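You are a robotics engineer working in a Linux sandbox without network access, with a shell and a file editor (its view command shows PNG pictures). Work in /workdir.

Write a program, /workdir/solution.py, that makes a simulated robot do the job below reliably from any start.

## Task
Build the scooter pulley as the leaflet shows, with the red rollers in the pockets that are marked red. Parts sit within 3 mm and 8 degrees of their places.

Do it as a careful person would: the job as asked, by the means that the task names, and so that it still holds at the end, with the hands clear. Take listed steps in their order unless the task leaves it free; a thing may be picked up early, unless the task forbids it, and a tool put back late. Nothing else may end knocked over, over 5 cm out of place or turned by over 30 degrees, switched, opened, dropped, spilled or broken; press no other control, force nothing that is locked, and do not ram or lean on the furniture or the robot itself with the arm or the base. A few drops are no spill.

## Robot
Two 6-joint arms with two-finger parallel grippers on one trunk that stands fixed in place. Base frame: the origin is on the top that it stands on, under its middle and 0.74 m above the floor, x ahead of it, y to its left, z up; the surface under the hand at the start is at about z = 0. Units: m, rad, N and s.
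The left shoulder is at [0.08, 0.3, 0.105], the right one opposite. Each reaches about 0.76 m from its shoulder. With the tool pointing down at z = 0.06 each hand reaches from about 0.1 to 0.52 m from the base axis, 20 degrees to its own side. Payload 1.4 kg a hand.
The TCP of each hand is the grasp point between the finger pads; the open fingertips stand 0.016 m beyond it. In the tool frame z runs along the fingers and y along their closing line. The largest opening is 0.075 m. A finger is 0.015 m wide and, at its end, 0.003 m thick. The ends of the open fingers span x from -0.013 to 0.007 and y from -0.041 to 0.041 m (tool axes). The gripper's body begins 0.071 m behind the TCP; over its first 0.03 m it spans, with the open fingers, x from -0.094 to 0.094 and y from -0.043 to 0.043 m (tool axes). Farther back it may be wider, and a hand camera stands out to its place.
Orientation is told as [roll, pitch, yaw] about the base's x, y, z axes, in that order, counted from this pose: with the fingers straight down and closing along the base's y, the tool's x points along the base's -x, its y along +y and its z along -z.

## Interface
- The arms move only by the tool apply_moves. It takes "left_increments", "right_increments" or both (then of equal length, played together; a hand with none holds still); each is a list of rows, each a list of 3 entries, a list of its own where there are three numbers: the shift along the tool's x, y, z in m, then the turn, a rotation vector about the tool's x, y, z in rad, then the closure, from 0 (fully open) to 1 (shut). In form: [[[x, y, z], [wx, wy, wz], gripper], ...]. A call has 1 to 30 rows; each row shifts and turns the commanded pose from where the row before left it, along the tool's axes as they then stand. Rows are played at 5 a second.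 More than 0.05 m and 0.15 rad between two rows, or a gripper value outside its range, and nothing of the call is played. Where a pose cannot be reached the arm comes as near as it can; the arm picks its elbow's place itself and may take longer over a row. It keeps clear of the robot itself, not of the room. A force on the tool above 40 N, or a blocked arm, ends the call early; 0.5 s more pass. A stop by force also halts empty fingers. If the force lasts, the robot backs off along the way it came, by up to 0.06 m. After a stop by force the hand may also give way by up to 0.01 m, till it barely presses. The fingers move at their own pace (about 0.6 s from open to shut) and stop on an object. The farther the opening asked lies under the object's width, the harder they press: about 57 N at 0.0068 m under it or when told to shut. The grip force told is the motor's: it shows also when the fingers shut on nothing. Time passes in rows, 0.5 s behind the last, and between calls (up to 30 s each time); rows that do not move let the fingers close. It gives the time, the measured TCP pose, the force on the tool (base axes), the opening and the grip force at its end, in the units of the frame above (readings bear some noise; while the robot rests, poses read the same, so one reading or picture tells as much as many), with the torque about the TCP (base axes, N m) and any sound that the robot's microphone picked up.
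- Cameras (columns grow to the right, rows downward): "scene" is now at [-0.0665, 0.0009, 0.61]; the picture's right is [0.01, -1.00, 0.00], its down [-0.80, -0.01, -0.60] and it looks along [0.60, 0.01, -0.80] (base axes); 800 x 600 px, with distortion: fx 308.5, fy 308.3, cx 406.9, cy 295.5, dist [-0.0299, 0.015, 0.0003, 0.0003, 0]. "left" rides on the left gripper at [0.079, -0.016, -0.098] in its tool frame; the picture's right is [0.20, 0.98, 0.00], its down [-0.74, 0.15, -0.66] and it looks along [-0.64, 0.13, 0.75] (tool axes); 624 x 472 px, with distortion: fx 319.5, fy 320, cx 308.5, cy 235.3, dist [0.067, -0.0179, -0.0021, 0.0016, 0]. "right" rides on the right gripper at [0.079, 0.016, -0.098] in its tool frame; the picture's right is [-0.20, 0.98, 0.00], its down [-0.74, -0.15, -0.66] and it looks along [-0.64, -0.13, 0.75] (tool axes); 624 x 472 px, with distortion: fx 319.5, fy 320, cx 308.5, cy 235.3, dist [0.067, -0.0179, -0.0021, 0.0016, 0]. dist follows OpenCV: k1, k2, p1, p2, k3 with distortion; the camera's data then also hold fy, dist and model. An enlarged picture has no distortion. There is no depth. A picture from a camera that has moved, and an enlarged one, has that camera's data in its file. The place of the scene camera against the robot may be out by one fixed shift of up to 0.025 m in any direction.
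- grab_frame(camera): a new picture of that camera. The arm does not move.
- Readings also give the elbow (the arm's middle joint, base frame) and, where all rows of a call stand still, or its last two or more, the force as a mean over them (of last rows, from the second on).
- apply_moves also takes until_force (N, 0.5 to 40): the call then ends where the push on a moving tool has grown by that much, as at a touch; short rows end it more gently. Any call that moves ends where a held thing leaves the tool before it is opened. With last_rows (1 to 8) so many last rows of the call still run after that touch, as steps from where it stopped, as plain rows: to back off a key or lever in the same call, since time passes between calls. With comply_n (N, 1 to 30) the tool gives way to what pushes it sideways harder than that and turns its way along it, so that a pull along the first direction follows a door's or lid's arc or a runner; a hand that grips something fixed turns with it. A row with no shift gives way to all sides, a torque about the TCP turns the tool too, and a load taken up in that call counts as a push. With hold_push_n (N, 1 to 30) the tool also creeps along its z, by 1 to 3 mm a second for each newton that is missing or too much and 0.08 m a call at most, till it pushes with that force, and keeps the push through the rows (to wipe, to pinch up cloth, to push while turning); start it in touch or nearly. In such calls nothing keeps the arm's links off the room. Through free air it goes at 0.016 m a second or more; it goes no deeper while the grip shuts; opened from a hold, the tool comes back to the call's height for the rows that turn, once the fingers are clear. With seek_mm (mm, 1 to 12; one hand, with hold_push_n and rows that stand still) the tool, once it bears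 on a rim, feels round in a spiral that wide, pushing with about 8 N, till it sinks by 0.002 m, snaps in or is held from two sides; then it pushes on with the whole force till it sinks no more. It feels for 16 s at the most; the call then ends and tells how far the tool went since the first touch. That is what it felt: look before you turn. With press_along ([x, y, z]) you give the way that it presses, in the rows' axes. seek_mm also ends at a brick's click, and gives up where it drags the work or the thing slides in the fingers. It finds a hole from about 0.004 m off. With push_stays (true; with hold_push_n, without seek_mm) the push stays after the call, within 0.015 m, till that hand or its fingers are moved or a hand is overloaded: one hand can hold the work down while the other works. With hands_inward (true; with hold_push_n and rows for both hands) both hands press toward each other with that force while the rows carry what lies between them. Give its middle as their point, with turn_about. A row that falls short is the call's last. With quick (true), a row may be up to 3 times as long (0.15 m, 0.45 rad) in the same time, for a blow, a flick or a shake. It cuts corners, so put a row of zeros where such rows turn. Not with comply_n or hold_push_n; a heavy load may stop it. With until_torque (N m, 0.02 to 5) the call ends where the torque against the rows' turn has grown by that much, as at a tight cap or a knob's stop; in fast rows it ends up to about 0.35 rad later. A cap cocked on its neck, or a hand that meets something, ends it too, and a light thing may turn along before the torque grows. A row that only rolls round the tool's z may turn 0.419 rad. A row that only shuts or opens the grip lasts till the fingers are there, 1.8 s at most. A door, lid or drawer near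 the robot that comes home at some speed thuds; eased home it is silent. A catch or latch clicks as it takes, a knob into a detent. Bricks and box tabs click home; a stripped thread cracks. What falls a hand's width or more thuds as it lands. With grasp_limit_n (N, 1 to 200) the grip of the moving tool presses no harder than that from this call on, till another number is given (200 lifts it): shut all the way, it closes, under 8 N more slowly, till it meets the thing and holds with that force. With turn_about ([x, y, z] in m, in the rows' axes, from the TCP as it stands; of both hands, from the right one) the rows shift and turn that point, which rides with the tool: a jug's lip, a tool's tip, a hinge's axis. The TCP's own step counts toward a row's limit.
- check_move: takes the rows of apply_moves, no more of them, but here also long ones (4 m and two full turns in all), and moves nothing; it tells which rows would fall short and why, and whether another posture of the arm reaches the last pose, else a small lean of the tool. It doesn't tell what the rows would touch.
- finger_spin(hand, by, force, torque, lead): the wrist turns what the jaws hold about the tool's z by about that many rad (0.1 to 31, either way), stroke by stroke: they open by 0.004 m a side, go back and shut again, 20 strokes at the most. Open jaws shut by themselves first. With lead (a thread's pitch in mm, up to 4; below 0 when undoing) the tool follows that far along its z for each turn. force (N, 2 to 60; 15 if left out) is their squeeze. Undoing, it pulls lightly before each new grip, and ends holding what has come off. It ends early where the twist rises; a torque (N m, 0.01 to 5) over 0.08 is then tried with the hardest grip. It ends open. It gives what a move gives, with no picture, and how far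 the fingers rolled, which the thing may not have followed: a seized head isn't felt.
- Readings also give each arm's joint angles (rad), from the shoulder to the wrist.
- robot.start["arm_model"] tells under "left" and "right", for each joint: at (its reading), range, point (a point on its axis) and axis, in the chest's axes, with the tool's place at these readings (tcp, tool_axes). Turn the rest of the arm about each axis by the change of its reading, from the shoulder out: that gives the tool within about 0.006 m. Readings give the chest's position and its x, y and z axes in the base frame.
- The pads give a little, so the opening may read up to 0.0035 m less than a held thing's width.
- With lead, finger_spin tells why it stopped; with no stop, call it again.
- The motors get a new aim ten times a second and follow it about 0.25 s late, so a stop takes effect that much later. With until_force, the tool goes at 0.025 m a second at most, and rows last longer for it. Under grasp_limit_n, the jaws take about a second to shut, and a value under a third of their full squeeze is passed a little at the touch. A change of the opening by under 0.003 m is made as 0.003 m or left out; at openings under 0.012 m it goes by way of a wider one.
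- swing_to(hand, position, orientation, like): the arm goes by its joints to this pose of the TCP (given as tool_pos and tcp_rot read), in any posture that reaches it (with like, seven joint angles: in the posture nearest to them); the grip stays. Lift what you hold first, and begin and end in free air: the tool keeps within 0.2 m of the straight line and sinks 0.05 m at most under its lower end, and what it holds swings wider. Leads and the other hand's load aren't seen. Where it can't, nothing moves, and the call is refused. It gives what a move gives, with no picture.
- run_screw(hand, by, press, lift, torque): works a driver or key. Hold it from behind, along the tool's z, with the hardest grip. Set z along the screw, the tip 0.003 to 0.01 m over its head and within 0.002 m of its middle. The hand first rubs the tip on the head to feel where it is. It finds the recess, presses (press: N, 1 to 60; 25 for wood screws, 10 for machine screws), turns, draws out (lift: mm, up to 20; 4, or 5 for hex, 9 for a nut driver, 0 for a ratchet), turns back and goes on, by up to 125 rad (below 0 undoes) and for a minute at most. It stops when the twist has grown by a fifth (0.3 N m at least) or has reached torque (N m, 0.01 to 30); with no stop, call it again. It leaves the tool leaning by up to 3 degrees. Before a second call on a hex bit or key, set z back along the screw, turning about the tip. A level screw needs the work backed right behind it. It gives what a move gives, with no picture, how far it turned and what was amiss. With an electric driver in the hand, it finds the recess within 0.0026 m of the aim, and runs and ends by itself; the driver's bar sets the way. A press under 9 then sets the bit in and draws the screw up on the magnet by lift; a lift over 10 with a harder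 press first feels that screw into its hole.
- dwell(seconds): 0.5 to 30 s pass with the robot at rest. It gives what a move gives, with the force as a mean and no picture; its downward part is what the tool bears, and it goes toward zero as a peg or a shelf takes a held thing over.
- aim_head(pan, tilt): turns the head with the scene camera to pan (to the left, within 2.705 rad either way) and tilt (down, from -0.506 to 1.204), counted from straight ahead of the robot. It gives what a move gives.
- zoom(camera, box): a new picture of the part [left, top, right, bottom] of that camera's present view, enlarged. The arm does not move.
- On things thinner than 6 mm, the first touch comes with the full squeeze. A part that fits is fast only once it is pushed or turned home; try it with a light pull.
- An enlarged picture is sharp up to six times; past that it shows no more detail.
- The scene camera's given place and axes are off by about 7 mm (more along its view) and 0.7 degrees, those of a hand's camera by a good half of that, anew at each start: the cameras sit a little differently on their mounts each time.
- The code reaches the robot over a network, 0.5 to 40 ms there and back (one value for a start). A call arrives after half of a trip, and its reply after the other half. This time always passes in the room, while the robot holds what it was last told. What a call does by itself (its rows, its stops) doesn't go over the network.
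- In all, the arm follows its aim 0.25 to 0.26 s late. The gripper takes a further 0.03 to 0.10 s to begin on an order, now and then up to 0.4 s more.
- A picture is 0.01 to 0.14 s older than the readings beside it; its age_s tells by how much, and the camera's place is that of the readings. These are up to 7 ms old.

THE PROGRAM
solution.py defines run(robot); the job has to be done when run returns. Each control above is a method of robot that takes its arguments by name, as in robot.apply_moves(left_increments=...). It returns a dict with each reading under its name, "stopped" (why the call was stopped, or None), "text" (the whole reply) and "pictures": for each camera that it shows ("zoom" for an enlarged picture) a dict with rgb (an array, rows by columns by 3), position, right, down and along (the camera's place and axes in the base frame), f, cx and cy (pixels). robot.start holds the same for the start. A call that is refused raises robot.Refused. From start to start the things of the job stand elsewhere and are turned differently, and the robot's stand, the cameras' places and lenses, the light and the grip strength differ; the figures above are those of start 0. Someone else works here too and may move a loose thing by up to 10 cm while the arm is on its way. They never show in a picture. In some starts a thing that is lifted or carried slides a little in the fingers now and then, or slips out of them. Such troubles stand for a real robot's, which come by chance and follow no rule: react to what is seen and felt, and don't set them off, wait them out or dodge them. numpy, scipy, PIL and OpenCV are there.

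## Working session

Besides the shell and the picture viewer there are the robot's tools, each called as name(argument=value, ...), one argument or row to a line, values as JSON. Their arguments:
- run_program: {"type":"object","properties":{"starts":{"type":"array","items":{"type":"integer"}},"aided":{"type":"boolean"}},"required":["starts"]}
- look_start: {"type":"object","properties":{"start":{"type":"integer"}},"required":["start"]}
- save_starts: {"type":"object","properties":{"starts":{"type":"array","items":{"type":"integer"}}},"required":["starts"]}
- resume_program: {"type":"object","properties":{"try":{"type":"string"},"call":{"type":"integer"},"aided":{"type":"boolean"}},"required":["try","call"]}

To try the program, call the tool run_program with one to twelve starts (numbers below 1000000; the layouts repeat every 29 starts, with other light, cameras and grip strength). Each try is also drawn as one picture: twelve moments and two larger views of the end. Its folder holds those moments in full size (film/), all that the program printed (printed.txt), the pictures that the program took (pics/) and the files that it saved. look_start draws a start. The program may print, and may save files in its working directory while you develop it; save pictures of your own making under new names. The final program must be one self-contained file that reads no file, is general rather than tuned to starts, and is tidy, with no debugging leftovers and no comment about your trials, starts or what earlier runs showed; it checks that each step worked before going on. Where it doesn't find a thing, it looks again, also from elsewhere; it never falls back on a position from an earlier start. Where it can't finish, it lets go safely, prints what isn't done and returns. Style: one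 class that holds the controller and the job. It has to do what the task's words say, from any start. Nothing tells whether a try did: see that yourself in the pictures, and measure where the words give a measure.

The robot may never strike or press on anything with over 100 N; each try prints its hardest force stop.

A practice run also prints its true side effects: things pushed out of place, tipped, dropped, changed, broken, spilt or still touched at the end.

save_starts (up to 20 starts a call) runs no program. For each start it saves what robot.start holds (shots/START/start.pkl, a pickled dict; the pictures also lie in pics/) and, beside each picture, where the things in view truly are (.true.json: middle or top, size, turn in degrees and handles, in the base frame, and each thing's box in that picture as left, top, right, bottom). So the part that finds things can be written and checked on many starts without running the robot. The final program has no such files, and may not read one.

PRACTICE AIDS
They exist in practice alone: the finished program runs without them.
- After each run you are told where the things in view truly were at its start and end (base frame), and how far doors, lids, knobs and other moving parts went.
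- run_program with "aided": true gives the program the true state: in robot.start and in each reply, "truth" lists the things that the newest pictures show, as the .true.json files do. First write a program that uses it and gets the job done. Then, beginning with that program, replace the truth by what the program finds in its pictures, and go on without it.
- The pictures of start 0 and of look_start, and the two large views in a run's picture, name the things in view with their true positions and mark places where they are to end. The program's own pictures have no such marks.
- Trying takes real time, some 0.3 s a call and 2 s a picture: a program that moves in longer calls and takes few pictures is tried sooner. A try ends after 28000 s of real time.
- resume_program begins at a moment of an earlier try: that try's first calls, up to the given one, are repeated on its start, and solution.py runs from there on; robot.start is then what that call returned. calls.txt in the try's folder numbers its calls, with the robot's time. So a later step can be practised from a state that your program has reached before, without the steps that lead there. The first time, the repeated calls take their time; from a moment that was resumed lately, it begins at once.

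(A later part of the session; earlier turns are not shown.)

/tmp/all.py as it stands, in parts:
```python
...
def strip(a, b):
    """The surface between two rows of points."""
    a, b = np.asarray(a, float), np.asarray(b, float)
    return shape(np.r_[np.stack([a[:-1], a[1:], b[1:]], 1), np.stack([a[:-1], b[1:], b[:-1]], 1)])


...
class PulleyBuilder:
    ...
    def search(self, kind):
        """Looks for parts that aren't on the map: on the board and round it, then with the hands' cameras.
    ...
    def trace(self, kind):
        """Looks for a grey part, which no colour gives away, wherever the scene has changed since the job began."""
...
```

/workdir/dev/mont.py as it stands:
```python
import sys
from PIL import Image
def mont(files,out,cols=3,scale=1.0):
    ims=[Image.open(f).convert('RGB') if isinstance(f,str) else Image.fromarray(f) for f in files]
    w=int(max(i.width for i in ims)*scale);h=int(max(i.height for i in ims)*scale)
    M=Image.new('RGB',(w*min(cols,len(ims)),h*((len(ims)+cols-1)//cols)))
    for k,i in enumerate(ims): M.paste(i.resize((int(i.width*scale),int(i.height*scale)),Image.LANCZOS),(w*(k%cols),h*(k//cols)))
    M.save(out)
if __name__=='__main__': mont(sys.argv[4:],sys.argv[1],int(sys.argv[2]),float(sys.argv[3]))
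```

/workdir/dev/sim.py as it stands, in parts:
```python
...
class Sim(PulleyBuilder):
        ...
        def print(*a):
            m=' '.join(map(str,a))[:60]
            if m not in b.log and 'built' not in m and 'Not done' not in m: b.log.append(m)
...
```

```bash
cd /workdir && cat src/40_finding.py
```

```text
# ---------------------------------------------------------------- finding things in a picture
# view.camera is the camera's pose in the room, view.screens are the faces known to stand in the way,
# view.changes is a mask, where there is one, of what is new in the scene.

FLATTERY = 0.12  # what the pulley's own edges add to the quality of a grey part that is fitted on it


def behind(view, faces):
    """The view with more faces (camera's axes) in its way."""
    return Record(**{**vars(view), "screens": np.r_[view.screens, faces]})


def colour_mask(view, colour, distance):
    """The pixels of a colour; a roller's brass core and its pale glint, at that distance, are filled in."""
    if colour not in view.slopes:
        r, g, b = np.moveaxis(np.log(cv2.GaussianBlur(view.rgb.astype(np.float32), (0, 0), 0.7) + 10), -1, 0)
        gaps = np.ones((2 * int(0.0045 * view.f[0] / distance) + 1,) * 2, np.uint8)
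        if colour == "red":
            mask = (r - g > 0.62) & (g - b < 0.55 * (r - g))
            mask = cv2.morphologyEx(mask.astype(np.uint8), cv2.MORPH_CLOSE, gaps) & (r - b > 0.35)
        elif colour == "yellow":
            mask = (g - b > 0.78) & (r - g < 0.45 * (g - b))
            mask = cv2.morphologyEx(mask.astype(np.uint8), cv2.MORPH_CLOSE, gaps) & (g - b > 0.4)
        else:
            mask = (b - r > 0.42) & (b - g > 0.2)
        view.slopes[colour] = mask.astype(np.uint8)
    return view.slopes[colour]


def painted(view, faces):
    """The pixels that faces, given in the camera's axes, cover."""
    mask = np.zeros(view.rgb.shape[:2], np.uint8)
    corners = np.round(16 * project(view, faces[(faces[:, :, 2] > 0.005).all(1)])).astype(np.int32)
    for triangle in corners:
        cv2.fillConvexPoly(mask, triangle, 1, shift=4)
    return mask


def colour_match(view, kind, T):
    """How well, from 0 to 1, a part at T (camera's axes) and the patch of its colour cover each other."""
    body = painted(view, apply(T, kind.shape.faces))
    near = cv2.dilate(body, np.ones((3, 3), np.uint8), iterations=int(0.003 * view.f[0] / T[2, 3]) + 1)
    rows, columns = np.nonzero(near)
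    pick = slice(None, None, len(rows) // 1500 + 1)
    rows, columns = rows[pick], columns[pick]
    if len(rows) < 10:
        return 0.0
    coloured, covered = colour_mask(view, kind.colour, T[2, 3])[rows, columns] > 0, body[rows, columns] > 0
    sight, rgb = unit(rays(view, np.c_[columns, rows])), view.rgb[rows, columns] + 10.0
    maybe_hidden, surely_hidden = (hidden(sight * (np.linalg.norm(T[:3, 3]) - share * kind.size), view.screens)
                                   for share in (0.3, 1.1))
    if kind is SHOE:  # its faces may look only a little bluer than what is round it, and a post may stand in its slot
        hue = rgb[:, 2] / rgb[:, 0]
        plain = max(np.median(np.append(hue[~covered], 1)), 0.7)
        coloured |= np.where(covered, hue > 1.15 * plain, (hue > 1.35 * plain) & ~maybe_hidden)
        maybe_hidden |= nearness(sight, view.screens) > nearness(sight, apply(T, kind.shape.faces))
    washed_out = (kind is YELLOW) & (rgb[:, 1] > 240)
    shown = coloured | ~maybe_hidden & ~washed_out & (rgb.max(1) > 50)
    return ((coloured & covered) * (1 - 0.5 * surely_hidden)).sum() / max(((coloured | covered) & shown).sum(), 1)


def level_prior(T, shift=0.01, height=0.002, tilt=0.01, yaw=0.3):
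    """Information, for nudges of T (room's axes), that it stays on its level."""
    turn = np.kron(np.eye(2), T[:3, :3])
    return turn.T @ loose([shift, shift, height], [tilt, tilt, yaw]) @ turn


def level_search(view, s, T, reach, step, grid=0.0007):
    """Shifts a shape on its level (room's axes), up to reach each way: the best score and its pose."""
    into = inv(view.camera)
    points, along = seen_outline(view, s, into @ T, view.screens, step)
    if len(points) < 12:
        return 0.0, T
    scale = view.f[0] / (into @ T)[2, 3]
    grid = max(1.2 / scale, grid)
    line = np.arange(-reach, reach + grid / 2, grid)
    shifts = np.stack(np.meshgrid(line, line, [0]), -1).reshape(-1, 3)
    pixels, normals = pixels_and_normals(view, into @ T, points, along)
    flow = np.stack([project(view, apply(into @ shifted(T, d), points)) - pixels for d in 1e-3 * np.eye(3)], 1) / 1e-3
    score = edge_score(view, grid * scale, pixels[:, None] + shifts @ flow, normals)
    return float(score.max()), shifted(T, shifts[np.argmax(score)])


def fit_in_room(view, s, T, prior, coarse=0.0012):
    """fit_pose for a pose in the room's axes; the result also holds the pose in the camera's axes."""
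    seen = inv(view.camera) @ T
    step = max(0.0008, 1.5 * seen[2, 3] / view.f[0])
    fit = fit_pose(view, s, seen, prior, view.screens, np.geomspace(coarse, 0.00022, 4 + (coarse > 0.0015)), step)
    fit.seen, fit.T = fit.T, view.camera @ fit.T
    return fit


def best_fit(view, s, guesses, reach, keep=3, **level):
    """Fits of the guesses whose outlines suit the picture best after a search on their level."""
    step = max(0.0012, np.ptp(s.faces[..., 0]) / 30)
    ranked = sorted((level_search(view, s, T, reach, step) for T in guesses), key=lambda found: -found[0])
    return [fit_in_room(view, s, T, level_prior(T, **level), 0.0016) for _, T in ranked[:keep]]


def best_slide(view, s, T, reach):
    """A fit for a camera whose own pose is known only roughly."""
    slides = []
    for yaw in np.array([-2, -1, 0, 1, 2]) * (0.02 + reach):
        seen = inv(view.camera) @ T @ pose(rz(yaw))
        slides += [slide_search(view, s, pose(seen[:3, :3], seen[:3, 3] * (1 + more * reach)), reach, None, 0.004, 0.0012)
                   for more in (-1.6, -0.8, 0, 0.8, 1.6)]
    fits = [fit_in_room(view, s, view.camera @ seen, loose(0.02, 0.1), 0.0025)
            for seen, _ in sorted(slides, key=lambda found: -found[1])[:4]]
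    return max(fits, key=lambda fit: fit.share)


def rate(view, kind, fit):
    """Gives a fit its quality: from its edges, and from its colour or else from how much of it shows and is new."""
    fit.quality = fit.share * min(fit.length / (6 * kind.size), 1)
    if kind.colour and fit.length:
        fit.quality = np.sqrt(fit.share) * colour_match(view, kind, fit.seen) ** 2
    elif view.changes:
        body = painted(view.changes, apply(fit.seen, kind.shape.faces))
        fit.quality *= min(1.4 * (body * view.changes.mask).sum() / max(body.sum(), 1), 1)
    return fit


def favourite(fits, lead=1.1):
    """The first of the fits, unless another is better by that factor."""
    best = max(fits, key=lambda fit: fit.quality)
    return best if best.quality > lead * fits[0].quality else fits[0]


def spot(view, kind, pixel, rests, level):
    """The best fit of a part that lies, in any of its ways, on a level at about this pixel."""
    fits = []
    for way in rests:
        middle = onto_level(view, view.camera, pixel, level + way.height)[0]
        guesses = [pose(rz(yaw) @ way.R, middle) for yaw in way.yaws]
        for fit in best_fit(view, kind.shape, guesses, 0.004 if kind.colour else 0.012, height=0.002):
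            rate(view, kind, fit).quality -= 0.04 * (way is not kind.rests[0])
            fits.append(fit)
    return max(fits, key=lambda fit: fit.quality)


def tumbled(view, kind, fit, pixel, level):
    """The fit, or a better one of the part lying askew on that level at about this pixel."""
    leans = [rot(axis) for k in range(1, 6) for axis in arc(0.11 * k, 0, count=6 * k)[1:]]
    tilts = [rot(axis) for tilt in (0.17, 0.45) for axis in arc(tilt, 0, count=7)[1:]]
    for stage in range(3):
        if not 0.3 * kind.enough < fit.quality < 0.65:
            break
        R = fit.T[:3, :3]
        if kind is PLATE:
            turns = R @ spins(60)[:20, :3, :3] if stage else leans @ R
        else:
            turns = [np.eye(3), *tilts, *Rotation.random(0 if stage else 90, 0).as_matrix()] @ R
        heights = level - (kind.shape.faces @ turns[:, 2].T).min((0, 1))
        guesses = [pose(R, onto_level(view, view.camera, pixel, height)[0]) for R, height in zip(turns, heights)]
        reach = 0.004 if stage or kind.colour else 0.4 * kind.size
        fits = best_fit(view, kind.shape, guesses, reach, keep=len(guesses) // 15 + 3, height=0.002, tilt=0.2)
        fit, before = favourite([fit] + [rate(view, kind, other) for other in fits]), fit
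        if fit is before:
            break
        pixel = project(view, fit.seen[:3, 3])
    return fit


def on_board(board, points, margin=0.0):
    return np.all(np.abs(apply(inv(board), points)[..., :2]) < BOARD_HALF + margin, -1)


def board_spots(board, apart, margin=0.0):
    """The middles of cells that cover the board and a margin round it."""
    x, y = (np.linspace(-half, half, 2 * int(np.ceil(2 * half / apart)) + 1)[1::2] for half in BOARD_HALF + margin)
    return apply(board, np.stack(np.meshgrid(x, y, [0]), -1).reshape(-1, 3))


def from_above(view, image, middle, reach, grid):
    """An image as it lies on the level of middle: the cells' places and what they show."""
    line = np.arange(-reach, reach, grid)
    places = middle + np.stack(np.meshgrid(line, line, [0]), -1)[:, :, 0]
    there = apply(inv(view.camera), places)
    pixels = project(view, there)
    return places, sample(image, pixels), inside(view, pixels) & (there[..., 2] > 0.5 * np.abs(there[..., :2]).max(-1))


def peaks(places, score, apart, count):
    """The places of the highest scores that lie some cells apart."""
    top = (score == cv2.dilate(score, np.ones((2 * apart + 1,) * 2, np.uint8))) & (score > 0)
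    return places[top][np.argsort(-score[top])[:count]]


def grey_discs(view, level, count):
    """Places where something grey, of the size of the sheave or the plate, has light wood round it."""
    grid = 0.004
    wood = view.rgb[..., 1].astype(np.float32) - view.rgb[..., 2]
    places, wood, shown = from_above(view, wood, np.array([0.3, 0, level]), 0.7, grid)
    middle = cv2.filter2D(wood, -1, (lambda disc: disc / disc.sum())(cv2.circle(np.zeros((21, 21)), (10, 10), 10, 1, -1)))
    wood = cv2.blur(wood, (5, 5))
    ring = [np.roll(wood, tuple(np.round(d[:2]).astype(int)), (0, 1)) for d in arc(0.072 / grid, 0, count=12)[1:]]
    return peaks(places, (np.percentile(ring, 35, axis=0) - middle).astype(np.float32) * shown, 10, count)


def changed_pixels(before, now):
    """Where two pictures from one spot differ."""
    gain = cv2.GaussianBlur(np.log((now.rgb + np.float32(25)) / (before.rgb + np.float32(25))), (0, 0), 0.7)
    mask = (np.abs(gain - np.median(gain, (0, 1))).max(-1) > 0.13).astype(np.float32)
    return cv2.morphologyEx(mask, cv2.MORPH_CLOSE, np.ones((3, 3)))


def patches(view, size, count):
    """Places at which the view's mask has a patch of about this radius."""
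    grid = 0.002
    places, mask, shown = from_above(view, view.mask, np.array([0.3, 0, BOARD_TOP + 0.015]), 0.7, grid)
    inner, outer = (cv2.GaussianBlur(mask, (0, 0), share * size / grid) for share in (0.55, 1.1))
    return peaks(places, (inner - outer - 0.1) * shown, int(size / grid), count)


def candidates(view, kind, board, margin):
    """Pixels at which such a part may lie on the board or within a margin round it."""
    into = inv(view.camera)
    if kind is PLATE:
        places = grey_discs(view, BOARD_TOP + 0.008, 3)
    elif kind is BOSS:
        cells = board_spots(board, 0.06, margin) + kind.rests[0].height * UP
        cells = cells[inside(view, project(view, apply(into, cells)))]
        found = [level_search(view, kind.shape, pose(None, cell), 0.042, 0.003, 0.0012) for cell in cells]
        places = np.reshape([T[:3, 3] for _, T in sorted(found, key=lambda f: -f[0])], (-1, 3))
    else:
        distance = apply(into, onto_level(view, view.camera, view.size / 2, BOARD_TOP))[0, 2]
        mask = cv2.morphologyEx(colour_mask(view, kind.colour, distance), cv2.MORPH_CLOSE, np.ones((5, 5), np.uint8))
        stats = cv2.connectedComponentsWithStats(mask)[2]
        places = onto_level(view, view.camera, stats[:, :2] + (stats[:, 2:4] - 1) / 2, BOARD_TOP + 0.008)
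        area = stats[:, 4] * (apply(into, places)[:, 2] / view.f[0] / kind.size) ** 2
        places = places[(area > 0.5) & (area < 5)]
    places = places[on_board(board, places, margin) & (unit(view.camera[:3, 3] - places)[:, 2] > 0.4)]
    places = apply(into, places)
    pixels, half = project(view, places), min(kind.size, 0.02) * view.f[0] / places[:, 2:]
    return pixels[inside(view, pixels, half) & ~hidden(places, view.screens, 0.05)]


def marked_pockets(view, seen):
    """Which of the six pockets have a red mark on the rim."""
    marks = apply(seen, arc(0.0495, 0.0244, count=6)[:6])
    r, g, _ = sample(cv2.blur(np.log(view.rgb.astype(np.float32) + 10), (3, 3)), project(view, marks)[None])[0].T
    return [k for k in range(6) if r[k] - g[k] > np.min(r - g) + 0.4]


def find_board(view, sheave):
    """The pose of the board under the sheave."""
    guesses = [pose(rz(yaw), sheave[:3, 3]) @ pose(None, -FIXTURE) for yaw in np.radians(np.arange(0, 360, 1.5))]
    _, T = max((level_search(view, BOARD, T, 0.005, 0.012) for T in guesses), key=lambda found: found[0])
    return fit_in_room(view, BOARD, T, level_prior(T, height=0.003), 0.006)


def find_leaflet(view, board):
    """The pose of the leaflet's stand, which is behind the board."""
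    guesses = [board @ pose(rz(yaw), [x, 0.26, -BOARD_TOP]) for x in np.arange(-0.2, 0.21, 0.04) for yaw in (-0.04, 0, 0.04)]
    _, T = max((level_search(view, LEAFLET, T, 0.025, 0.01) for T in guesses), key=lambda found: found[0])
    return fit_in_room(view, LEAFLET, T, level_prior(T, height=0.003), 0.006)
```

```bash
cd /workdir && cat dev/tap.py && cat dev/lib.py && cat dev/tr.sh dev/zooms.py dev/stat.py && ls runs | tail -30
```

```text
# ---- development tap
import pickle, time, traceback
np.set_printoptions(precision=2,suppress=True,linewidth=200)
LOG=[];FITS=[]
class Tap:
    def __init__(s,robot):
        s._r=robot;s.start=robot.start;s.Refused=robot.Refused;s.n=0;s._keep('start',{},robot.start)
    def _keep(s,name,kw,r):
        rr={k:v for k,v in r.items() if k!='pictures'};rr['pictures']={}
        for k,p in r['pictures'].items():
            p['call']=s.n
            rr['pictures'][k]={**p,'rgb':cv2.imencode('.jpg',p['rgb'][...,::-1],[cv2.IMWRITE_JPEG_QUALITY,95,cv2.IMWRITE_JPEG_SAMPLING_FACTOR,cv2.IMWRITE_JPEG_SAMPLING_FACTOR_444])[1]}
        LOG.append(dict(name=name,kw=kw,r=rr))
    def __getattr__(s,name):
        def f(**kw):
            s.n+=1
            try: r=getattr(s._r,name)(**kw)
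            except s.Refused as e: print(f'[{s.n}] REFUSED',name,str(e)[:200]);LOG.append(dict(name=name,kw=kw,r=None));raise
            s._keep(name,kw,r)
            odd=[l for l in r['text'].split('\n') if not l.startswith(('clock','left_','right_','chest','head pan','left joints allow','right joints allow'))]
            if name not in('zoom','grab_frame') and (odd or r['stopped']): say('ROBOT',name,odd)
            return r
        return f
_view_of=view_of
def view_of(p):
    v=_view_of(p);v.call=p.get('call');return v
TRACE=[];_print=print
def say(*a): TRACE.append(f'[{len(LOG)-1}] '+' '.join(str(round(float(x),2) if isinstance(x,(float,np.floating)) else x) for x in a))
def print(*a): say(*a);_print(TRACE[-1][-900:] if 'Traceback' in TRACE[-1] else TRACE[-1][:110])
def note(tag,view,name,seen,**more): FITS.append(dict(tag=tag,call=view.call,name=name,seen=seen,camera=view.camera,screens=view.screens.astype(np.float32)[:40 if tag=='rate' else None],**more))
def tapped(robot,job):
    try: job(Tap(robot))
    except Exception: print(traceback.format_exc())
    finally: open('trace.txt','w').write('\n'.join(TRACE)+'\n');pickle.dump((LOG,FITS),open('log2.pkl','wb'))
_rate=rate
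def rate(view,kind,fit):
    f=_rate(view,kind,fit)
    if view.size[0]<700 and f.length: note('rate',view,kind.name,f.seen,q=f.quality,share=f.share)
    return f
MM=np.array([1e3]*3+[57.3]*3)

def after(name):
    def deco(g):
        f=getattr(PulleyBuilder,name)
        def w(self,*a,**k):
            r=f(self,*a,**k);g(self,r,*a,**k);return r
        setattr(PulleyBuilder,name,w)
    return deco
D=Record(place=None,target=None,q=0,sq=0)
def r1(x): return str((np.asarray(x)).round(1).tolist()).replace(' ','')
def pl(b):
    p=b.plate();return '' if not p else 'plate '+r1(off_seat(p.seat,p.seat.home,p.T)*MM)+' notch '+r1(notch_offset(p.T,D.place)*1e3)
@after('see_sheave')
def _(b,f,view,*a): note('see',view,'sheave',f.seen,q=f.share,share=f.share);D.sq=f.share;D.view=view
@after('see_load')
def _(b,f,arm,view): note('load',view,arm.held.kind.name,f.seen,q=f.quality);D.q=f.quality
@after('pick')
def _(b,r,plan): D.t0=plan.arm.held.T;say('== picked',plan.part.kind.name,plan.arm.name,'' if plan.arm.held.fits else 'RELAY','cost',plan.cost,'gap',b.gap(plan.arm)*1e3,'at',r1(D.t0[:3,3]*1e3),'t',b.state['clock'])
@after('choose_seat')
def _(b,r,arm): D.place,D.target=r
@after('look_in_hand')
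def _(b,r,arm):
    T=arm.held.T;say('  miss',r1(off_seat(D.place,D.target,b.carried_pose(arm))*MM),'q',D.sq,D.q,'held',r1(np.r_[(T-D.t0)[:3,3],rotvec(T[:3,:3]@D.t0[:3,:3].T)]*MM),'SLID'*(arm.held.taken is not D.t0),pl(b))
@after('lower')
def _(b,r,arm,place,target): say('  lower',r,r1(off_seat(place,target,b.carried_pose(arm))*MM),b.state[arm.name+'_contact_force'])
@after('inspect')
def _(b,T,arm,place,*a,**k):
    if T is None: return say('  seat None')
    qs=[f['q'] for f in FITS if f['tag']=='rate' and f['call']==D.view.call]
    note('seat',D.view,place.kind.name,inv(D.view.camera)@b.sheave@T,q=max(qs));say('  seat',seated(place,T),r1(off_seat(place,place.home,T)*MM),D.sq,np.round(qs,2),pl(b))
@after('survey')
def _(b,r): say('survey',' '.join(f'{p.kind.name[:3]}{getattr(p,"quality",0):.2f}' for p in b.lying))
def run(robot): tapped(robot,lambda r:PulleyBuilder(r).build())

@after('skim')
def _(b,w,arm,*a):
    if w is None: say('  noskim')
def where(b,p): return f'{p.kind.name[:3]}{getattr(p,"quality",0):.2f}'+r1((inv(b.sheave)@p.T)[:3,3]*1e3)+f'/{np.degrees(np.arccos(np.clip(p.T[2,2],-1,1))):.0f}'
@after('search')
def _(b,r,kind): say('search',*[where(b,p) for p in b.at_hand(kind)])
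@after('sight')
def _(b,r,arm,part): part.quality=max(f['q'] for f in FITS if f['tag']=='rate' and f['call']==len(LOG)-1);say('sight',where(b,part))
@after('follow_board')
def _(b,r,pull): print('drew board',r1(pull*1e3),'now',r1(b.board[:2,3]*1e3),np.degrees(yaw_of(b.board)))
_haul=PulleyBuilder.haul
def haul(b,arm,way,length):
    p=apply(b.tool(arm),FINGERTIP);n=len(LOG)
    try: _haul(b,arm,way,length)
    finally:
        for e in LOG[n-1:]: say('  haul',r1((apply(tool_at(arm,told_angles(e['r'],arm.name)),FINGERTIP)-p)*1e3),e['r'][arm.name+'_contact_force'],e['r'][arm.name+'_finger_gap']*1e3)
PulleyBuilder.haul=haul
@after('found_seated')
def _(b,r,kind):
    if r: print('found seated')
import numpy as np, cv2, pickle, json, sys, glob, os
from types import SimpleNamespace as Record
from scipy.spatial.transform import Rotation
from PIL import Image
np.set_printoptions(precision=4,suppress=True,linewidth=200)
PIXEL_MIDDLE=0.5; EDGE_NOISE=2.0
open('/tmp/all.py','w').write(''.join(open(_f).read() for _f in sorted(glob.glob('/workdir/src/*.py'))));exec(compile(open('/tmp/all.py').read(),'/tmp/all.py','exec'))
exec(open('/workdir/dev/mont.py').read().split("if __name__")[0])
def draw(view,s,T,img=None,col=(0,255,0),screens=None,step=0.0004,up=1):
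    img=cv2.resize(view.rgb,None,fx=up,fy=up,interpolation=cv2.INTER_CUBIC) if img is None else img
    p,a=seen_outline(view,s,T,screens,step)
    for u,v in (project(view,apply(T,p))+.5)*up-.5: img[int(round(v)),int(round(u))]=col
    return img
def shape_fit(build,par,free,views,poses,spreads=(0.0015,0.001,0.0006,0.0004,0.00025,0.00018),screens=None,prior=None,sd=1.0,step=0.0006,group=None,extra=None):
    """joint fit of shape parameters (mm) and poses"""
    par=dict(par);poses=list(poses);n=len(free);p0=dict(par);T0=list(poses)
    group=group or list(range(len(views)));extra=extra or [{}]*len(views)
    prior=loose(0.02,0.2) if prior is None else prior
    for spread in spreads:
      for rep in range(2):
        data=[]
        for i,v in enumerate(views):
            T=poses[group[i]]
            if i==0 or extra[i]!=extra[i-1]: s=build(**par,**extra[i]); ds=[build(**{**par,k:par[k]+1e-3},**extra[i]) for k in free]
            sigma=max(spread*v.f[0]/T[2,3],0.7);blur=1.0 if sigma<2.2 else 1.6 if sigma<5 else 3.0
            eye=inv(T)[:3,3]
            def alll(s):
                return np.concatenate([s.lines] + [line for profile in s.barrels for line in silhouette(profile, eye)])
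            L=alll(s);ln=np.linalg.norm(L[:,1]-L[:,0],axis=1);ends=np.cumsum(ln);at=np.arange(step/2,ends[-1],step);j=np.searchsorted(ends,at);t=((ends[j]-at)/ln[j])[:,None]
            P=lambda L:L[j,1]*(1-t)+L[j,0]*t
            pts=P(L);al=unit(L[j,1]-L[j,0]);there=apply(T,pts)
            k=inside(v,project(v,there),4)&(np.linalg.norm(np.cross(unit(there),al@T[:3,:3].T),axis=1)>0.25)
            k[k]=~hidden(there[k],apply(T,s.faces))
            if screens is not None and screens[i] is not None: k[k]=~hidden(there[k],screens[i])
            px,nm=pixels_and_normals(v,T,pts[k],al[k]);a,w=edge_peaks(v,blur,px,nm,3.5*sigma)
            J=np.zeros((k.sum(),n+6*len(poses)))
            for m,d in enumerate(ds): J[:,m]=((project(v,apply(T,P(alll(d))[k]))-px)*nm).sum(1)/1e-3
            for m,d in enumerate(1e-5*np.eye(6)): J[:,n+6*group[i]+m]=((project(v,apply(nudge(T,d),pts[k]))-px)*nm).sum(1)/1e-5
            data.append((J,a,w,np.full(len(J),sigma)))
        J,a,w0,sg=[np.concatenate(x) for x in zip(*data)]
        import scipy.linalg as sl
        PR=sl.block_diag(np.eye(n)/sd**2,*[prior]*len(poses));off=np.concatenate([[par[k]-p0[k] for k in free]]+[between(A,B) for A,B in zip(T0,poses)])
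        d=np.zeros(J.shape[1])
        for _ in range(8):
            gap=a-(J@d)[:,None];w=w0*np.exp(-.5*(gap/sg[:,None])**2);tot=w.sum(1);tr=tot/(tot+.25);pull=(w*gap).sum(1)/(tot+1e-9)
            H=(J.T*(tr/sg**2/4))@J+PR;d+=np.linalg.solve(H,J.T@(tr*pull/sg**2/4)-PR@(off+d))
        for m,k in enumerate(free): par[k]+=d[m]
        poses=[nudge(T,d[n+6*i:n+6*i+6]) for i,T in enumerate(poses)]
    sdv=np.sqrt(np.diag(np.linalg.inv(H)))[:n]
    print(', '.join(f'{k}={par[k]:.2f}({e:.2f})' for k,e in zip(free,sdv)),'share',tr.mean().round(3),'rms px',np.sqrt((tr*pull**2).sum()/tr.sum()).round(2))
    return par,poses
def blobs_red(view):
    x=view.rgb.astype(float);m=((x[...,0]>1.9*x[...,1])&(x[...,0]>1.9*x[...,2])&(x[...,0]>80)).astype(np.uint8)
    n,l,st,c=cv2.connectedComponentsWithStats(m);return [c[i] for i in range(1,n) if st[i,4]>30]
def load(run):
    L=pickle.load(open(glob.glob(f'/workdir/runs/{run}*/log.pkl')[0],'rb'))
    for e in L:
        for k,p in e['r']['pictures'].items():
            if p['rgb'].ndim<3: p['rgb']=cv2.imdecode(p['rgb'],1)
            e['view']=view_of(p)
    return L

import inspect
def defaults(f): return {k:float(v.default) for k,v in inspect.signature(f).parameters.items() if k!='gap'}

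def shot(s):
    st=pickle.load(open(f'/workdir/shots/{s}/start.pkl','rb'));return st,json.load(open(f'/workdir/shots/{s}/pics/000_scene.true.json'))['things']
def load2(run,start='*'):
    L,F=pickle.load(open(glob.glob(f'/workdir/runs/{int(run):03d}_*t{start}/log2.pkl')[0],'rb'));return L,F
def pic(L,n,cam=None):
    P=L[n]['r']['pictures'];p=dict(P[cam] if cam else list(P.values())[0]);p['rgb']=np.ascontiguousarray(cv2.imdecode(p['rgb'],1)[...,::-1]);v=view_of(p);v.call=n;return v
SHAPES={k.name:k.shape for k in KINDS};SHAPES['sheave']=sheave_shape((0,2,4));KIND={k.name:k for k in KINDS}
def fview(L,f):
    v=pic(L,f['call']);v.camera=f['camera'];v.screens=f['screens'].astype(float);return v
def crop(L,f,size=240,pad=1.5,lines=True):
    v=fview(L,f);s=SHAPES[f['name']];px=project(v,apply(f['seen'],s.faces.reshape(-1,3)));c=(px.min(0)+px.max(0))/2;h=np.ptp(px,axis=0).max()/2*pad;k=size/2/h
    im=cv2.warpAffine(v.rgb,np.array([[k,0,size/2-k*c[0]],[0,k,size/2-k*c[1]]]),(size,size),flags=cv2.INTER_CUBIC)
    p,a=seen_outline(v,s,f['seen'],v.screens,f['seen'][2,3]/v.f[0]/k*3)
    for u,w in np.round((project(v,apply(f['seen'],p))-c)*k+size/2).astype(int):
        if lines and 0<=u<size and 0<=w<size: im[w,u]=(0,255,0)
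    cv2.putText(im,f"{f['call']} {f['tag']} {f.get('q',0):.2f}",(2,12),0,.42,(255,255,255));return im
MM=np.array([1e3]*3+[57.3]*3)
#!/bin/sh
# tr.sh run start from to
awk -v a=$3 -v b=$4 '{n=substr($1,2)+0} n>=a&&n<=b' /workdir/runs/0$1_start$2/trace.txt | sed 's/ held.*plate/ plate/' | cut -c1-170
# zooms.py run start n n n ... : montage of pictures with the best rated fit drawn
exec(open('/workdir/dev/lib.py').read())
L,F=load2(*sys.argv[1:3]);ims=[]
ns=list(map(int,sys.argv[3:]))
if not ns: print([(n,e['kw']['camera'][0]) for n,e in enumerate(L) if e['name']=='zoom'].__repr__().replace(' ','').replace("'",''));sys.exit()
for n in ns:
    v=pic(L,n);im=v.rgb.copy();fs=[f for f in F if f['call']==n and f['tag']=='rate']
    if fs:
        f=max(fs,key=lambda f:f['q']);p,a=seen_outline(v,SHAPES[f['name']],f['seen'],None,.001)
        for u,w in np.round(project(v,apply(f['seen'],p))).astype(int): cv2.circle(im,(u,w),1,(0,255,0),-1)
    im=cv2.resize(im,(468,354),interpolation=cv2.INTER_AREA);cv2.putText(im,f"{n} {f['q']:.2f}" if fs else str(n),(4,16),0,.55,(255,255,255),2);ims.append(im)
mont(ims,'/tmp/m.png',3)
import sys,glob,re
for f in sorted(glob.glob(f'/workdir/runs/{int(sys.argv[1]):03d}_*/trace.txt')):
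    out=[]
    for l in open(f):
        if '== picked' in l:
            w=l.split();out.append(' '+w[3][:2]+('R' if 'right' in w else '')+('*' if 'RELAY' in l else '')+(l.split('cost ')[1][:3] if w[3]=='guide' else '')+':')
        elif ' miss ' in l:
            z=float(l.split('[')[2].split(',')[2]);out.append('v' if 'gu' in [o for o in out if ':' in o][-1] and z<49.5 else '.')
        elif 'lower False' in l: out.append('F')
        elif 'seat False' in l: out.append('!')
        elif 'Setback' in l: out.append('S')
        elif 'noskim' in l: out.append('x')
        if 'SLID' in l and 's' not in out[-3:]: out.append('s')
    print(f.split('/')[-2],''.join(out)[:330])
027_start56
028_start1
028_start25
028_start27
028_start30
028_start54
028_start56
029_start1
029_start25
029_start27
029_start30
029_start56
030_start27
030_start30
030_start51
030_start53
030_start57
030_start83
031_start31
031_start32
031_start33
031_start34
031_start35
031_start36
031_start37
031_start38
031_start39
031_start40
031_start41
031_start42
```

```bash
cd /workdir && sh dev/tr.sh 031 35 85 112
```

```text
awk: fatal: cannot open file `/workdir/runs/0031_start35/trace.txt' for reading: No such file or directory
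```

```bash
cd /workdir && awk '{n=substr($1,2)+0} n>=84&&n<=110' runs/031_start35/trace.txt | cut -c1-220; echo; grep -h "seat True\|seat False\|seat None" runs/03[01]_*/trace.txt | wc -l; cat > dev/t_seatq.py <<'E'
import glob,re,sys,numpy as np
rows=[]
for f in sorted(glob.glob('/workdir/runs/0[23]*_*/trace.txt')):
    if int(f.split('/')[-2][:3])<int(sys.argv[1]): continue
    kind=None;last=None
    for l in open(f):
        if '== picked' in l: kind=l.split()[3];last=None;hist=[]
        if ' miss ' in l and kind: hist.append(l.split('[')[2].split(']')[0])
        if ' lower ' in l: last=l
        if '  seat ' in l and kind in('red','yellow'):
            m=re.search(r'seat (\w+) \[(.*?)\] (\S+) \[(.*?)\]',l)
            if not m: print(f.split('/')[-2],l[:40].strip());continue
            q=[float(x) for x in m.group(4).split()]
            rows.append((max(q),f.split('/')[-2],l.split()[0],kind,m.group(1),m.group(2),last and last.split('lower')[1].split(']')[0], len(hist)))
rows.sort()
for r in rows[:25]: print(*r)
print(len(rows),np.percentile([r[0] for r in rows],[5,25,50,75]))
zs=sorted(((float(r[6].split('[')[1].split(',')[2]),r) for r in rows if r[6]),key=lambda x:-x[0])
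for z,r in zs[:25]: print(z,*r)
E
python dev/t_seatq.py 23
```

```text
[85]   seat True [-2.2,-0.4,20.1,0.8,-0.0,1.0] 0.75 [0.74 0.76 0.73 0.75] 
[89] sight red0.92[-122.3,-75.6,9.2]/90
[91] == picked red roller left  cost 0.46 gap 13.2 at [-4.0,-0.0,14.1] t 163.3
[94]   miss [-2.4,1.8,46.1,-0.1,0.0,-0.0] q 0.78 0.8 held [0.9,0.3,0.4,0.2,-0.0,0.0]  
[98]   miss [-0.9,0.1,32.4,-0.2,-0.1,0.4] q 0.78 0.72 held [0.9,0.2,0.4,0.3,-0.0,0.1]  
[100]   miss [-1.1,-1.1,29.2,0.1,0.4,-0.0] q 0.78 0.84 held [0.6,0.3,0.8,0.1,-0.0,0.0]  
[102]   miss [-1.2,-1.0,29.2,0.1,0.5,-0.2] q 0.78 0.83 held [0.6,0.3,0.7,0.1,-0.0,0.0]  
[102]   lower True [-1.2,-1.0,29.2,0.1,0.5,-0.2] [-0.4, -0.8, 9.8]
[107]   seat True [0.4,-0.7,18.8,0.1,-0.0,-0.4] 0.76 [0.3  0.14 0.28 0.14] 

231
0.29 029_start30 [277] yellow False -3.3,-4.3,19.4,-0.5,-0.0,-3.1  True [-2.5,2.2,29.9,0.7,1.0,0.4 4
0.3 031_start35 [107] red True 0.4,-0.7,18.8,0.1,-0.0,-0.4  True [-1.2,-1.0,29.2,0.1,0.5,-0.2 4
0.42 030_start27 [196] red False -4.6,-0.5,22.8,-0.2,-0.0,4.0  True [1.8,0.4,29.3,0.2,-0.6,-0.2 5
0.45 028_start27 [364] red False -3.3,-0.6,22.4,0.0,-0.0,4.5  True [2.4,0.2,28.6,0.2,-0.6,-0.1 5
0.48 029_start56 [196] red False 0.8,-0.1,20.6,0.5,0.0,3.4  True [4.9,1.3,30.0,0.7,-1.4,-0.1 6
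0.54 024_start21 [98] red True -2.1,-0.1,19.1,-0.4,-0.0,-2.2  True [0.1,-0.6,24.7,-0.4,-0.2,0.3 3
0.54 028_start1 [231] yellow True -2.1,0.2,18.6,-1.8,-0.0,2.1  True [-1.0,0.7,27.5,-0.2,0.1,0.0 4
0.55 024_start21 [117] red True -2.5,-0.2,19.0,1.2,-0.0,-2.5  True [-0.4,-0.8,28.0,-0.1,0.1,-0.0 3
0.55 029_start1 [198] yellow True -1.4,-0.1,19.0,-0.4,0.0,-0.1  True [-0.7,0.6,26.2,0.1,0.0,0.0 4
0.55 031_start36 [123] red True -1.3,0.1,19.4,-0.9,0.0,0.2  True [0.2,0.2,25.5,-0.1,0.0,0.0 4
0.56 028_start30 [200] yellow True -2.2,0.0,19.1,-2.9,-0.0,2.8  True [-1.1,0.3,28.4,0.2,0.3,0.1 5
0.57 029_start25 [218] yellow True -2.1,0.1,18.7,-1.0,-0.0,1.7  True [0.9,0.5,25.3,0.1,0.0,-0.4 4
0.58 028_start25 [196] yellow True -1.2,-0.6,19.2,-0.6,0.0,0.3  True [-0.4,-0.3,27.4,0.1,0.4,-0.1 5
0.6 023_start19 [143] yellow True -2.1,0.4,19.2,-0.9,-0.0,0.7  True [0.0,0.3,25.6,0.1,-0.1,-0.0 3
0.6 024_start28 [70] red True -0.6,0.7,20.0,0.5,0.0,0.4  True [0.3,0.1,24.6,0.0,-0.0,-0.2 3
0.6 029_start1 [160] red True -2.4,0.4,19.2,0.3,0.0,1.0  True [3.0,1.2,29.7,0.4,-1.2,-0.5 5
0.61 028_start54 [210] yellow True -2.1,-0.2,19.3,-0.2,-0.0,-0.7  True [1.1,0.7,27.2,-0.1,-0.1,-0.2 5
0.61 029_start27 [103] red True -1.9,-0.3,19.3,-0.1,-0.0,-1.1  True [-0.7,-0.5,27.4,0.2,-0.0,0.0 3
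0.61 030_start30 [182] red True -1.9,0.1,19.2,-0.5,0.0,-2.5  True [0.3,0.4,28.3,0.4,-0.3,-0.0 4
0.61 031_start38 [123] red True -1.8,-0.3,18.8,1.5,-0.0,0.4  True [1.0,0.3,25.9,-0.3,-0.1,0.1 3
0.62 030_start30 [237] yellow True -2.3,-0.0,19.0,-1.4,-0.0,2.0  True [-1.1,0.4,30.0,0.3,1.0,0.0 7
0.62 030_start83 [258] yellow True -1.1,-0.6,19.6,-0.5,0.0,0.1  True [1.0,0.5,27.0,0.2,-0.2,-0.2 4
0.62 031_start32 [149] red True -1.9,0.2,19.4,0.7,0.0,-1.1  True [-0.2,0.4,25.6,-0.0,-0.0,-0.2 3
0.62 031_start33 [93] red True -2.1,-0.0,19.4,0.2,-0.0,-0.4  True [1.0,-0.4,25.3,-0.3,-0.1,0.1 4
0.62 031_start40 [75] red True -1.5,0.5,19.0,-0.0,-0.0,-0.1  True [0.1,0.3,25.4,0.2,-0.1,-0.4 3
233 [0.576 0.66  0.72  0.77 ]
30.0 0.48 029_start56 [196] red False 0.8,-0.1,20.6,0.5,0.0,3.4  True [4.9,1.3,30.0,0.7,-1.4,-0.1 6
30.0 0.62 030_start30 [237] yellow True -2.3,-0.0,19.0,-1.4,-0.0,2.0  True [-1.1,0.4,30.0,0.3,1.0,0.0 7
30.0 0.65 029_start56 [199] red True -1.4,-0.9,17.9,1.4,-0.0,-0.2  True [4.9,1.3,30.0,0.7,-1.4,-0.1 6
30.0 0.7 029_start27 [157] red True -2.5,-0.2,19.1,-0.3,-0.0,0.4  True [3.0,1.0,30.0,0.4,-1.3,-0.3 5
29.9 0.29 029_start30 [277] yellow False -3.3,-4.3,19.4,-0.5,-0.0,-3.1  True [-2.5,2.2,29.9,0.7,1.0,0.4 4
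29.7 0.6 029_start1 [160] red True -2.4,0.4,19.2,0.3,0.0,1.0  True [3.0,1.2,29.7,0.4,-1.2,-0.5 5
29.7 0.73 029_start1 [108] red True -1.5,-0.3,19.6,0.9,-0.0,0.9  True [1.1,-0.8,29.7,-0.2,-0.6,-0.0 5
29.4 0.81 029_start27 [259] yellow True -3.0,-0.4,18.6,-0.4,-0.0,-0.3  True [-2.0,-0.7,29.4,-0.3,0.9,-0.0 6
29.3 0.42 030_start27 [196] red False -4.6,-0.5,22.8,-0.2,-0.0,4.0  True [1.8,0.4,29.3,0.2,-0.6,-0.2 5
29.3 0.63 028_start25 [153] red True -2.7,-0.1,19.3,-0.5,-0.0,2.1  True [-0.2,-0.5,29.3,0.2,-0.4,0.0 4
29.3 0.63 029_start30 [154] red True -2.2,0.2,19.2,-0.4,-0.0,-1.5  True [2.2,0.3,29.3,0.5,-0.9,0.0 6
29.3 0.7 030_start27 [199] red True -1.6,0.1,18.5,0.8,0.0,-0.1  True [1.8,0.4,29.3,0.2,-0.6,-0.2 5
29.2 0.3 031_start35 [107] red True 0.4,-0.7,18.8,0.1,-0.0,-0.4  True [-1.2,-1.0,29.2,0.1,0.5,-0.2 4
29.2 0.63 029_start27 [80] red True -2.3,0.4,19.1,1.2,-0.0,-0.6  True [0.9,0.4,29.2,-0.3,0.4,0.2 3
29.2 0.69 028_start1 [186] red True -3.0,-0.5,19.5,0.3,-0.0,1.3  True [1.6,0.8,29.2,0.3,-0.6,0.0 4
28.9 0.74 031_start39 [127] red True -2.1,0.1,19.0,-0.1,0.0,-1.7  True [-1.0,-0.4,28.9,-0.3,-0.1,0.2 3
28.9 0.78 030_start30 [317] yellow True -2.8,-0.7,18.7,-0.9,-0.0,-0.3  True [-0.5,-0.5,28.9,0.1,-0.0,0.1 3
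28.8 0.64 030_start27 [114] red True -2.3,0.1,19.1,-1.8,0.0,1.9  True [0.8,-0.1,28.8,-0.4,0.3,-0.2 4
28.8 0.74 030_start83 [342] yellow True -2.8,-0.4,18.4,-1.6,0.0,3.1  True [-0.3,-0.4,28.8,-0.0,0.3,0.2 4
28.8 0.76 030_start30 [131] red True -2.2,-0.2,19.3,0.9,-0.0,1.6  True [0.9,-0.7,28.8,-0.1,-0.6,0.2 6
28.7 0.65 028_start54 [169] red True -2.1,-0.1,19.1,-0.9,-0.0,-0.2  True [1.3,0.2,28.7,0.3,-0.8,-0.3 4
28.7 0.7 029_start56 [409] yellow True -1.7,0.3,18.9,-0.1,-0.0,-1.1  True [-0.1,0.3,28.7,0.5,-0.1,-0.0 5
28.7 0.79 030_start27 [310] yellow True -2.7,-0.3,18.8,-2.6,-0.0,3.4  True [-1.3,-0.3,28.7,-0.2,0.4,0.1 4
28.6 0.45 028_start27 [364] red False -3.3,-0.6,22.4,0.0,-0.0,4.5  True [2.4,0.2,28.6,0.2,-0.6,-0.1 5
28.6 0.64 029_start25 [111] red True -1.9,-0.1,19.2,0.7,0.0,2.2  True [-0.0,-0.6,28.6,-0.2,-0.3,0.0 5
```

```bash
cd /workdir && awk '{n=substr($1,2)+0} n>=200&&n<=330' runs/031_start35/trace.txt | cut -c1-150 | head -60
```

```text
[216] search yel0.81[63.1,242.8,6.6]/90
[220] sight yel0.90[61.8,239.9,8.4]/90
[222] == picked yellow roller left  cost 0.51 gap 13.2 at [-3.1,0.0,15.1] t 332.3
[226]   miss [1.1,2.1,45.8,0.4,0.1,0.3] q 0.77 0.73 held [-0.1,0.3,-0.4,-0.1,-0.0,0.2]  
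[231]   miss [0.1,0.5,33.3,0.3,-0.1,0.2] q 0.78 0.76 held [0.2,0.2,-1.2,0.1,-0.0,0.0]  
[233]   miss [-0.3,-0.7,25.0,-0.1,-0.0,-0.1] q 0.79 0.69 held [0.1,0.2,-0.8,0.0,-0.0,0.1]  
[233]   lower True [-0.3,-0.7,25.0,-0.1,-0.0,-0.1] [0.2, 0.0, 0.3]
[238]   seat True [-2.1,-0.4,19.3,-1.8,-0.0,2.3] 0.73 [0.79 0.79 0.71 0.74] 
[242] sight ram0.73[166.1,178.3,6.5]/0
[244] == picked ramp plate left  cost 0.32 gap 25.2 at [-5.6,0.0,23.0] t 368.6
[248]   miss [-1.5,-2.8,53.1,0.4,0.4,0.1] q 0.64 0.76 held [0.2,0.0,-0.7,-0.3,0.5,-0.0]  
[252]   miss [-0.9,-0.5,47.7,-0.2,0.4,-0.0] q 0.67 0.77 held [0.3,0.0,-0.7,-0.3,0.4,-0.1]  
[258]   miss [0.1,-0.3,33.7,-3.2,4.8,-1.6] q 0.68 0.76 held [-0.5,-0.1,-1.5,-0.1,-5.9,1.3] SLID 
[263]   miss [2.0,1.2,33.1,-4.2,4.9,-1.4] q 0.71 0.8 held [-1.8,-0.1,-1.5,-0.8,-14.3,2.5] SLID 
[268]   miss [2.3,2.8,32.2,-5.8,7.3,0.5] q 0.73 0.82 held [-3.5,-0.1,-1.7,-1.1,-23.7,2.9] SLID 
[273]   miss [2.5,2.3,33.5,-4.1,5.3,0.7] q 0.71 0.77 held [-4.9,-0.2,-2.0,-1.1,-31.9,2.9] SLID 
[278]   miss [3.0,2.7,38.9,0.2,-1.3,0.8] q 0.72 0.77 held [-5.0,-0.1,-2.0,-1.5,-32.3,2.9] SLID 
[283]   miss [3.0,2.5,39.7,1.2,-1.2,0.8] q 0.72 0.78 held [-5.0,-0.1,-2.0,-1.5,-32.3,2.7] SLID 
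[288]   miss [3.3,2.2,39.9,1.2,-1.2,0.8] q 0.71 0.78 held [-5.2,-0.0,-2.1,-1.4,-32.8,2.2] SLID 
[293]   miss [3.7,1.5,39.9,0.7,-0.4,0.8] q 0.71 0.78 held [-5.5,-0.0,-2.2,-0.9,-34.0,1.4] SLID 
[298]   miss [3.9,1.2,40.6,0.7,-1.1,0.7] q 0.7 0.79 held [-5.7,-0.0,-2.3,-0.7,-34.8,0.9] SLID 
[299] ROBOT apply_moves ['stops so far: 1, the hardest at 41 N', 'stopped in row 5 (left hand): the force on the tool passed its limit at 41 N (the re
[299] Setback: a move ended early: stopped in row 5 (left hand): the force on the tool passed its limit at 41 N (the readings are from after the stop)
[300] ROBOT swing_to ['stops so far: 1, the hardest at 41 N']
[301] ROBOT apply_moves ['stops so far: 1, the hardest at 41 N']
[302] ROBOT apply_moves ['stops so far: 1, the hardest at 41 N']
[303] ROBOT swing_to ['stops so far: 1, the hardest at 41 N']
[305] ROBOT apply_moves ['stops so far: 1, the hardest at 41 N']
[306] ROBOT apply_moves ['stops so far: 1, the hardest at 41 N']
[307] ROBOT apply_moves ['stops so far: 1, the hardest at 41 N']
[308] ROBOT apply_moves ['stops so far: 1, the hardest at 41 N']
[309] ROBOT apply_moves ['stops so far: 1, the hardest at 41 N']
[310] ROBOT swing_to ['stops so far: 1, the hardest at 41 N']
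[311] ROBOT apply_moves ['stops so far: 1, the hardest at 41 N']
[312] sight ram0.74[-68.0,-236.6,6.6]/2
[313] ROBOT apply_moves ['stops so far: 1, the hardest at 41 N']
[314] ROBOT apply_moves ['stops so far: 1, the hardest at 41 N']
[314] == picked ramp plate left  cost 0.46 gap 25.4 at [-5.7,-0.0,22.2] t 481.0
[315] ROBOT apply_moves ['stops so far: 1, the hardest at 41 N']
[316] ROBOT apply_moves ['stops so far: 1, the hardest at 41 N']
[317] ROBOT swing_to ['stops so far: 1, the hardest at 41 N']
[318]   miss [-7.0,-0.4,48.2,0.8,0.4,0.8] q 0.75 0.72 held [-1.5,-0.0,-1.8,-0.0,0.6,0.2]  
[319] ROBOT apply_moves ['stops so far: 1, the hardest at 41 N']
[320] ROBOT apply_moves ['stops so far: 1, the hardest at 41 N']
[321] ROBOT apply_moves ['stops so far: 1, the hardest at 41 N']
[322]   miss [-0.5,0.9,47.3,0.1,0.3,0.7] q 0.71 0.72 held [-1.4,-0.0,-1.9,-0.1,1.0,-0.0]  
[323] ROBOT apply_moves ['stops so far: 1, the hardest at 41 N']
[324] ROBOT apply_moves ['stops so far: 1, the hardest at 41 N']
[325] ROBOT apply_moves ['stops so far: 1, the hardest at 41 N']
[326] ROBOT apply_moves ['stops so far: 1, the hardest at 41 N']
[327] ROBOT apply_moves ['stops so far: 1, the hardest at 41 N']
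[328]   miss [0.2,-1.6,33.8,-3.1,3.6,-0.8] q 0.74 0.73 held [-2.4,-0.0,-1.7,-0.1,-3.8,0.6] SLID 
[329] ROBOT apply_moves ['stops so far: 1, the hardest at 41 N']
[330] ROBOT apply_moves ['stops so far: 1, the hardest at 41 N']
```

```bash
cd /workdir && cat dev/t_load2.py | head -40; cat dev/replay.py
```

```text
# re-run see_load on all recorded held-shoe pictures (needs /tmp/shoes.pkl from t_load.py)
exec(open('/workdir/dev/lib.py').read())
np.set_printoptions(precision=1,suppress=True,linewidth=200)
O=pickle.load(open('/tmp/shoes.pkl','rb'))
tilt=lambda T:np.degrees(np.arccos(np.clip(T[2,2],-1,1)))
bad=fixed=0
for o in O:
    v=pic({0:dict(r=dict(pictures={'zoom':o['pic']}))},0);v.screens=o['screens'].astype(float)
    T=o['eye']@o['kept'];arm=Record(eye=o['eye'],held=Record(kind=SHOE,taken=T,T=T))
    f=PulleyBuilder.see_load(None,arm,v);ch=arm.held.taken is not T;s=''
    if o['truth'] and o['room']:
        cam=o['room'][0]['camera'];sh=cam@o['room'][0]['seen']
        ts=[t for t in o['truth'] if 'sheave' in t['name']][0]
        p=(cam@o['chosen'])[:3,3]-sh[:3,3]
        t=min([t for t in o['truth'] if 'shoe' in t['name']],key=lambda t:np.linalg.norm((np.array(t['centre'])-ts['centre'])[:2]-p[:2])).get('tilt',0)
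        a,b=tilt(inv(sh)@cam@o['kept']),tilt(inv(sh)@cam@f.seen);s='true %d kept %.0f now %.0f'%(t,a,b)
        if abs(a-t)>5: bad+=1;fixed+=abs(b-t)<=5;continue
    if ch or o['changed']: print(o['name'],o['call'],'was'*o['changed'],'NOW'*ch,between(o['kept'],f.seen)*MM,round(f.quality,2),s)
print('bad',bad,'fixed',fixed)
exec(open('/workdir/dev/lib.py').read())
class Replay:
    class Refused(Exception): pass
    def __init__(s,L): s.L=L;s.n=0;s.start=s.at(0)
    def at(s,n):
        r=dict(s.L[n]['r']);r['pictures']={k:{**p,'rgb':np.ascontiguousarray(cv2.imdecode(p['rgb'],1)[...,::-1])} for k,p in r['pictures'].items()};return r
    def __getattr__(s,name):
        def f(**kw):
            s.n+=1;assert s.L[s.n]['name']==name,(s.n,name,s.L[s.n]['name'])
            if s.L[s.n]['r'] is None: raise s.Refused()
            return s.at(s.n)
        return f
```

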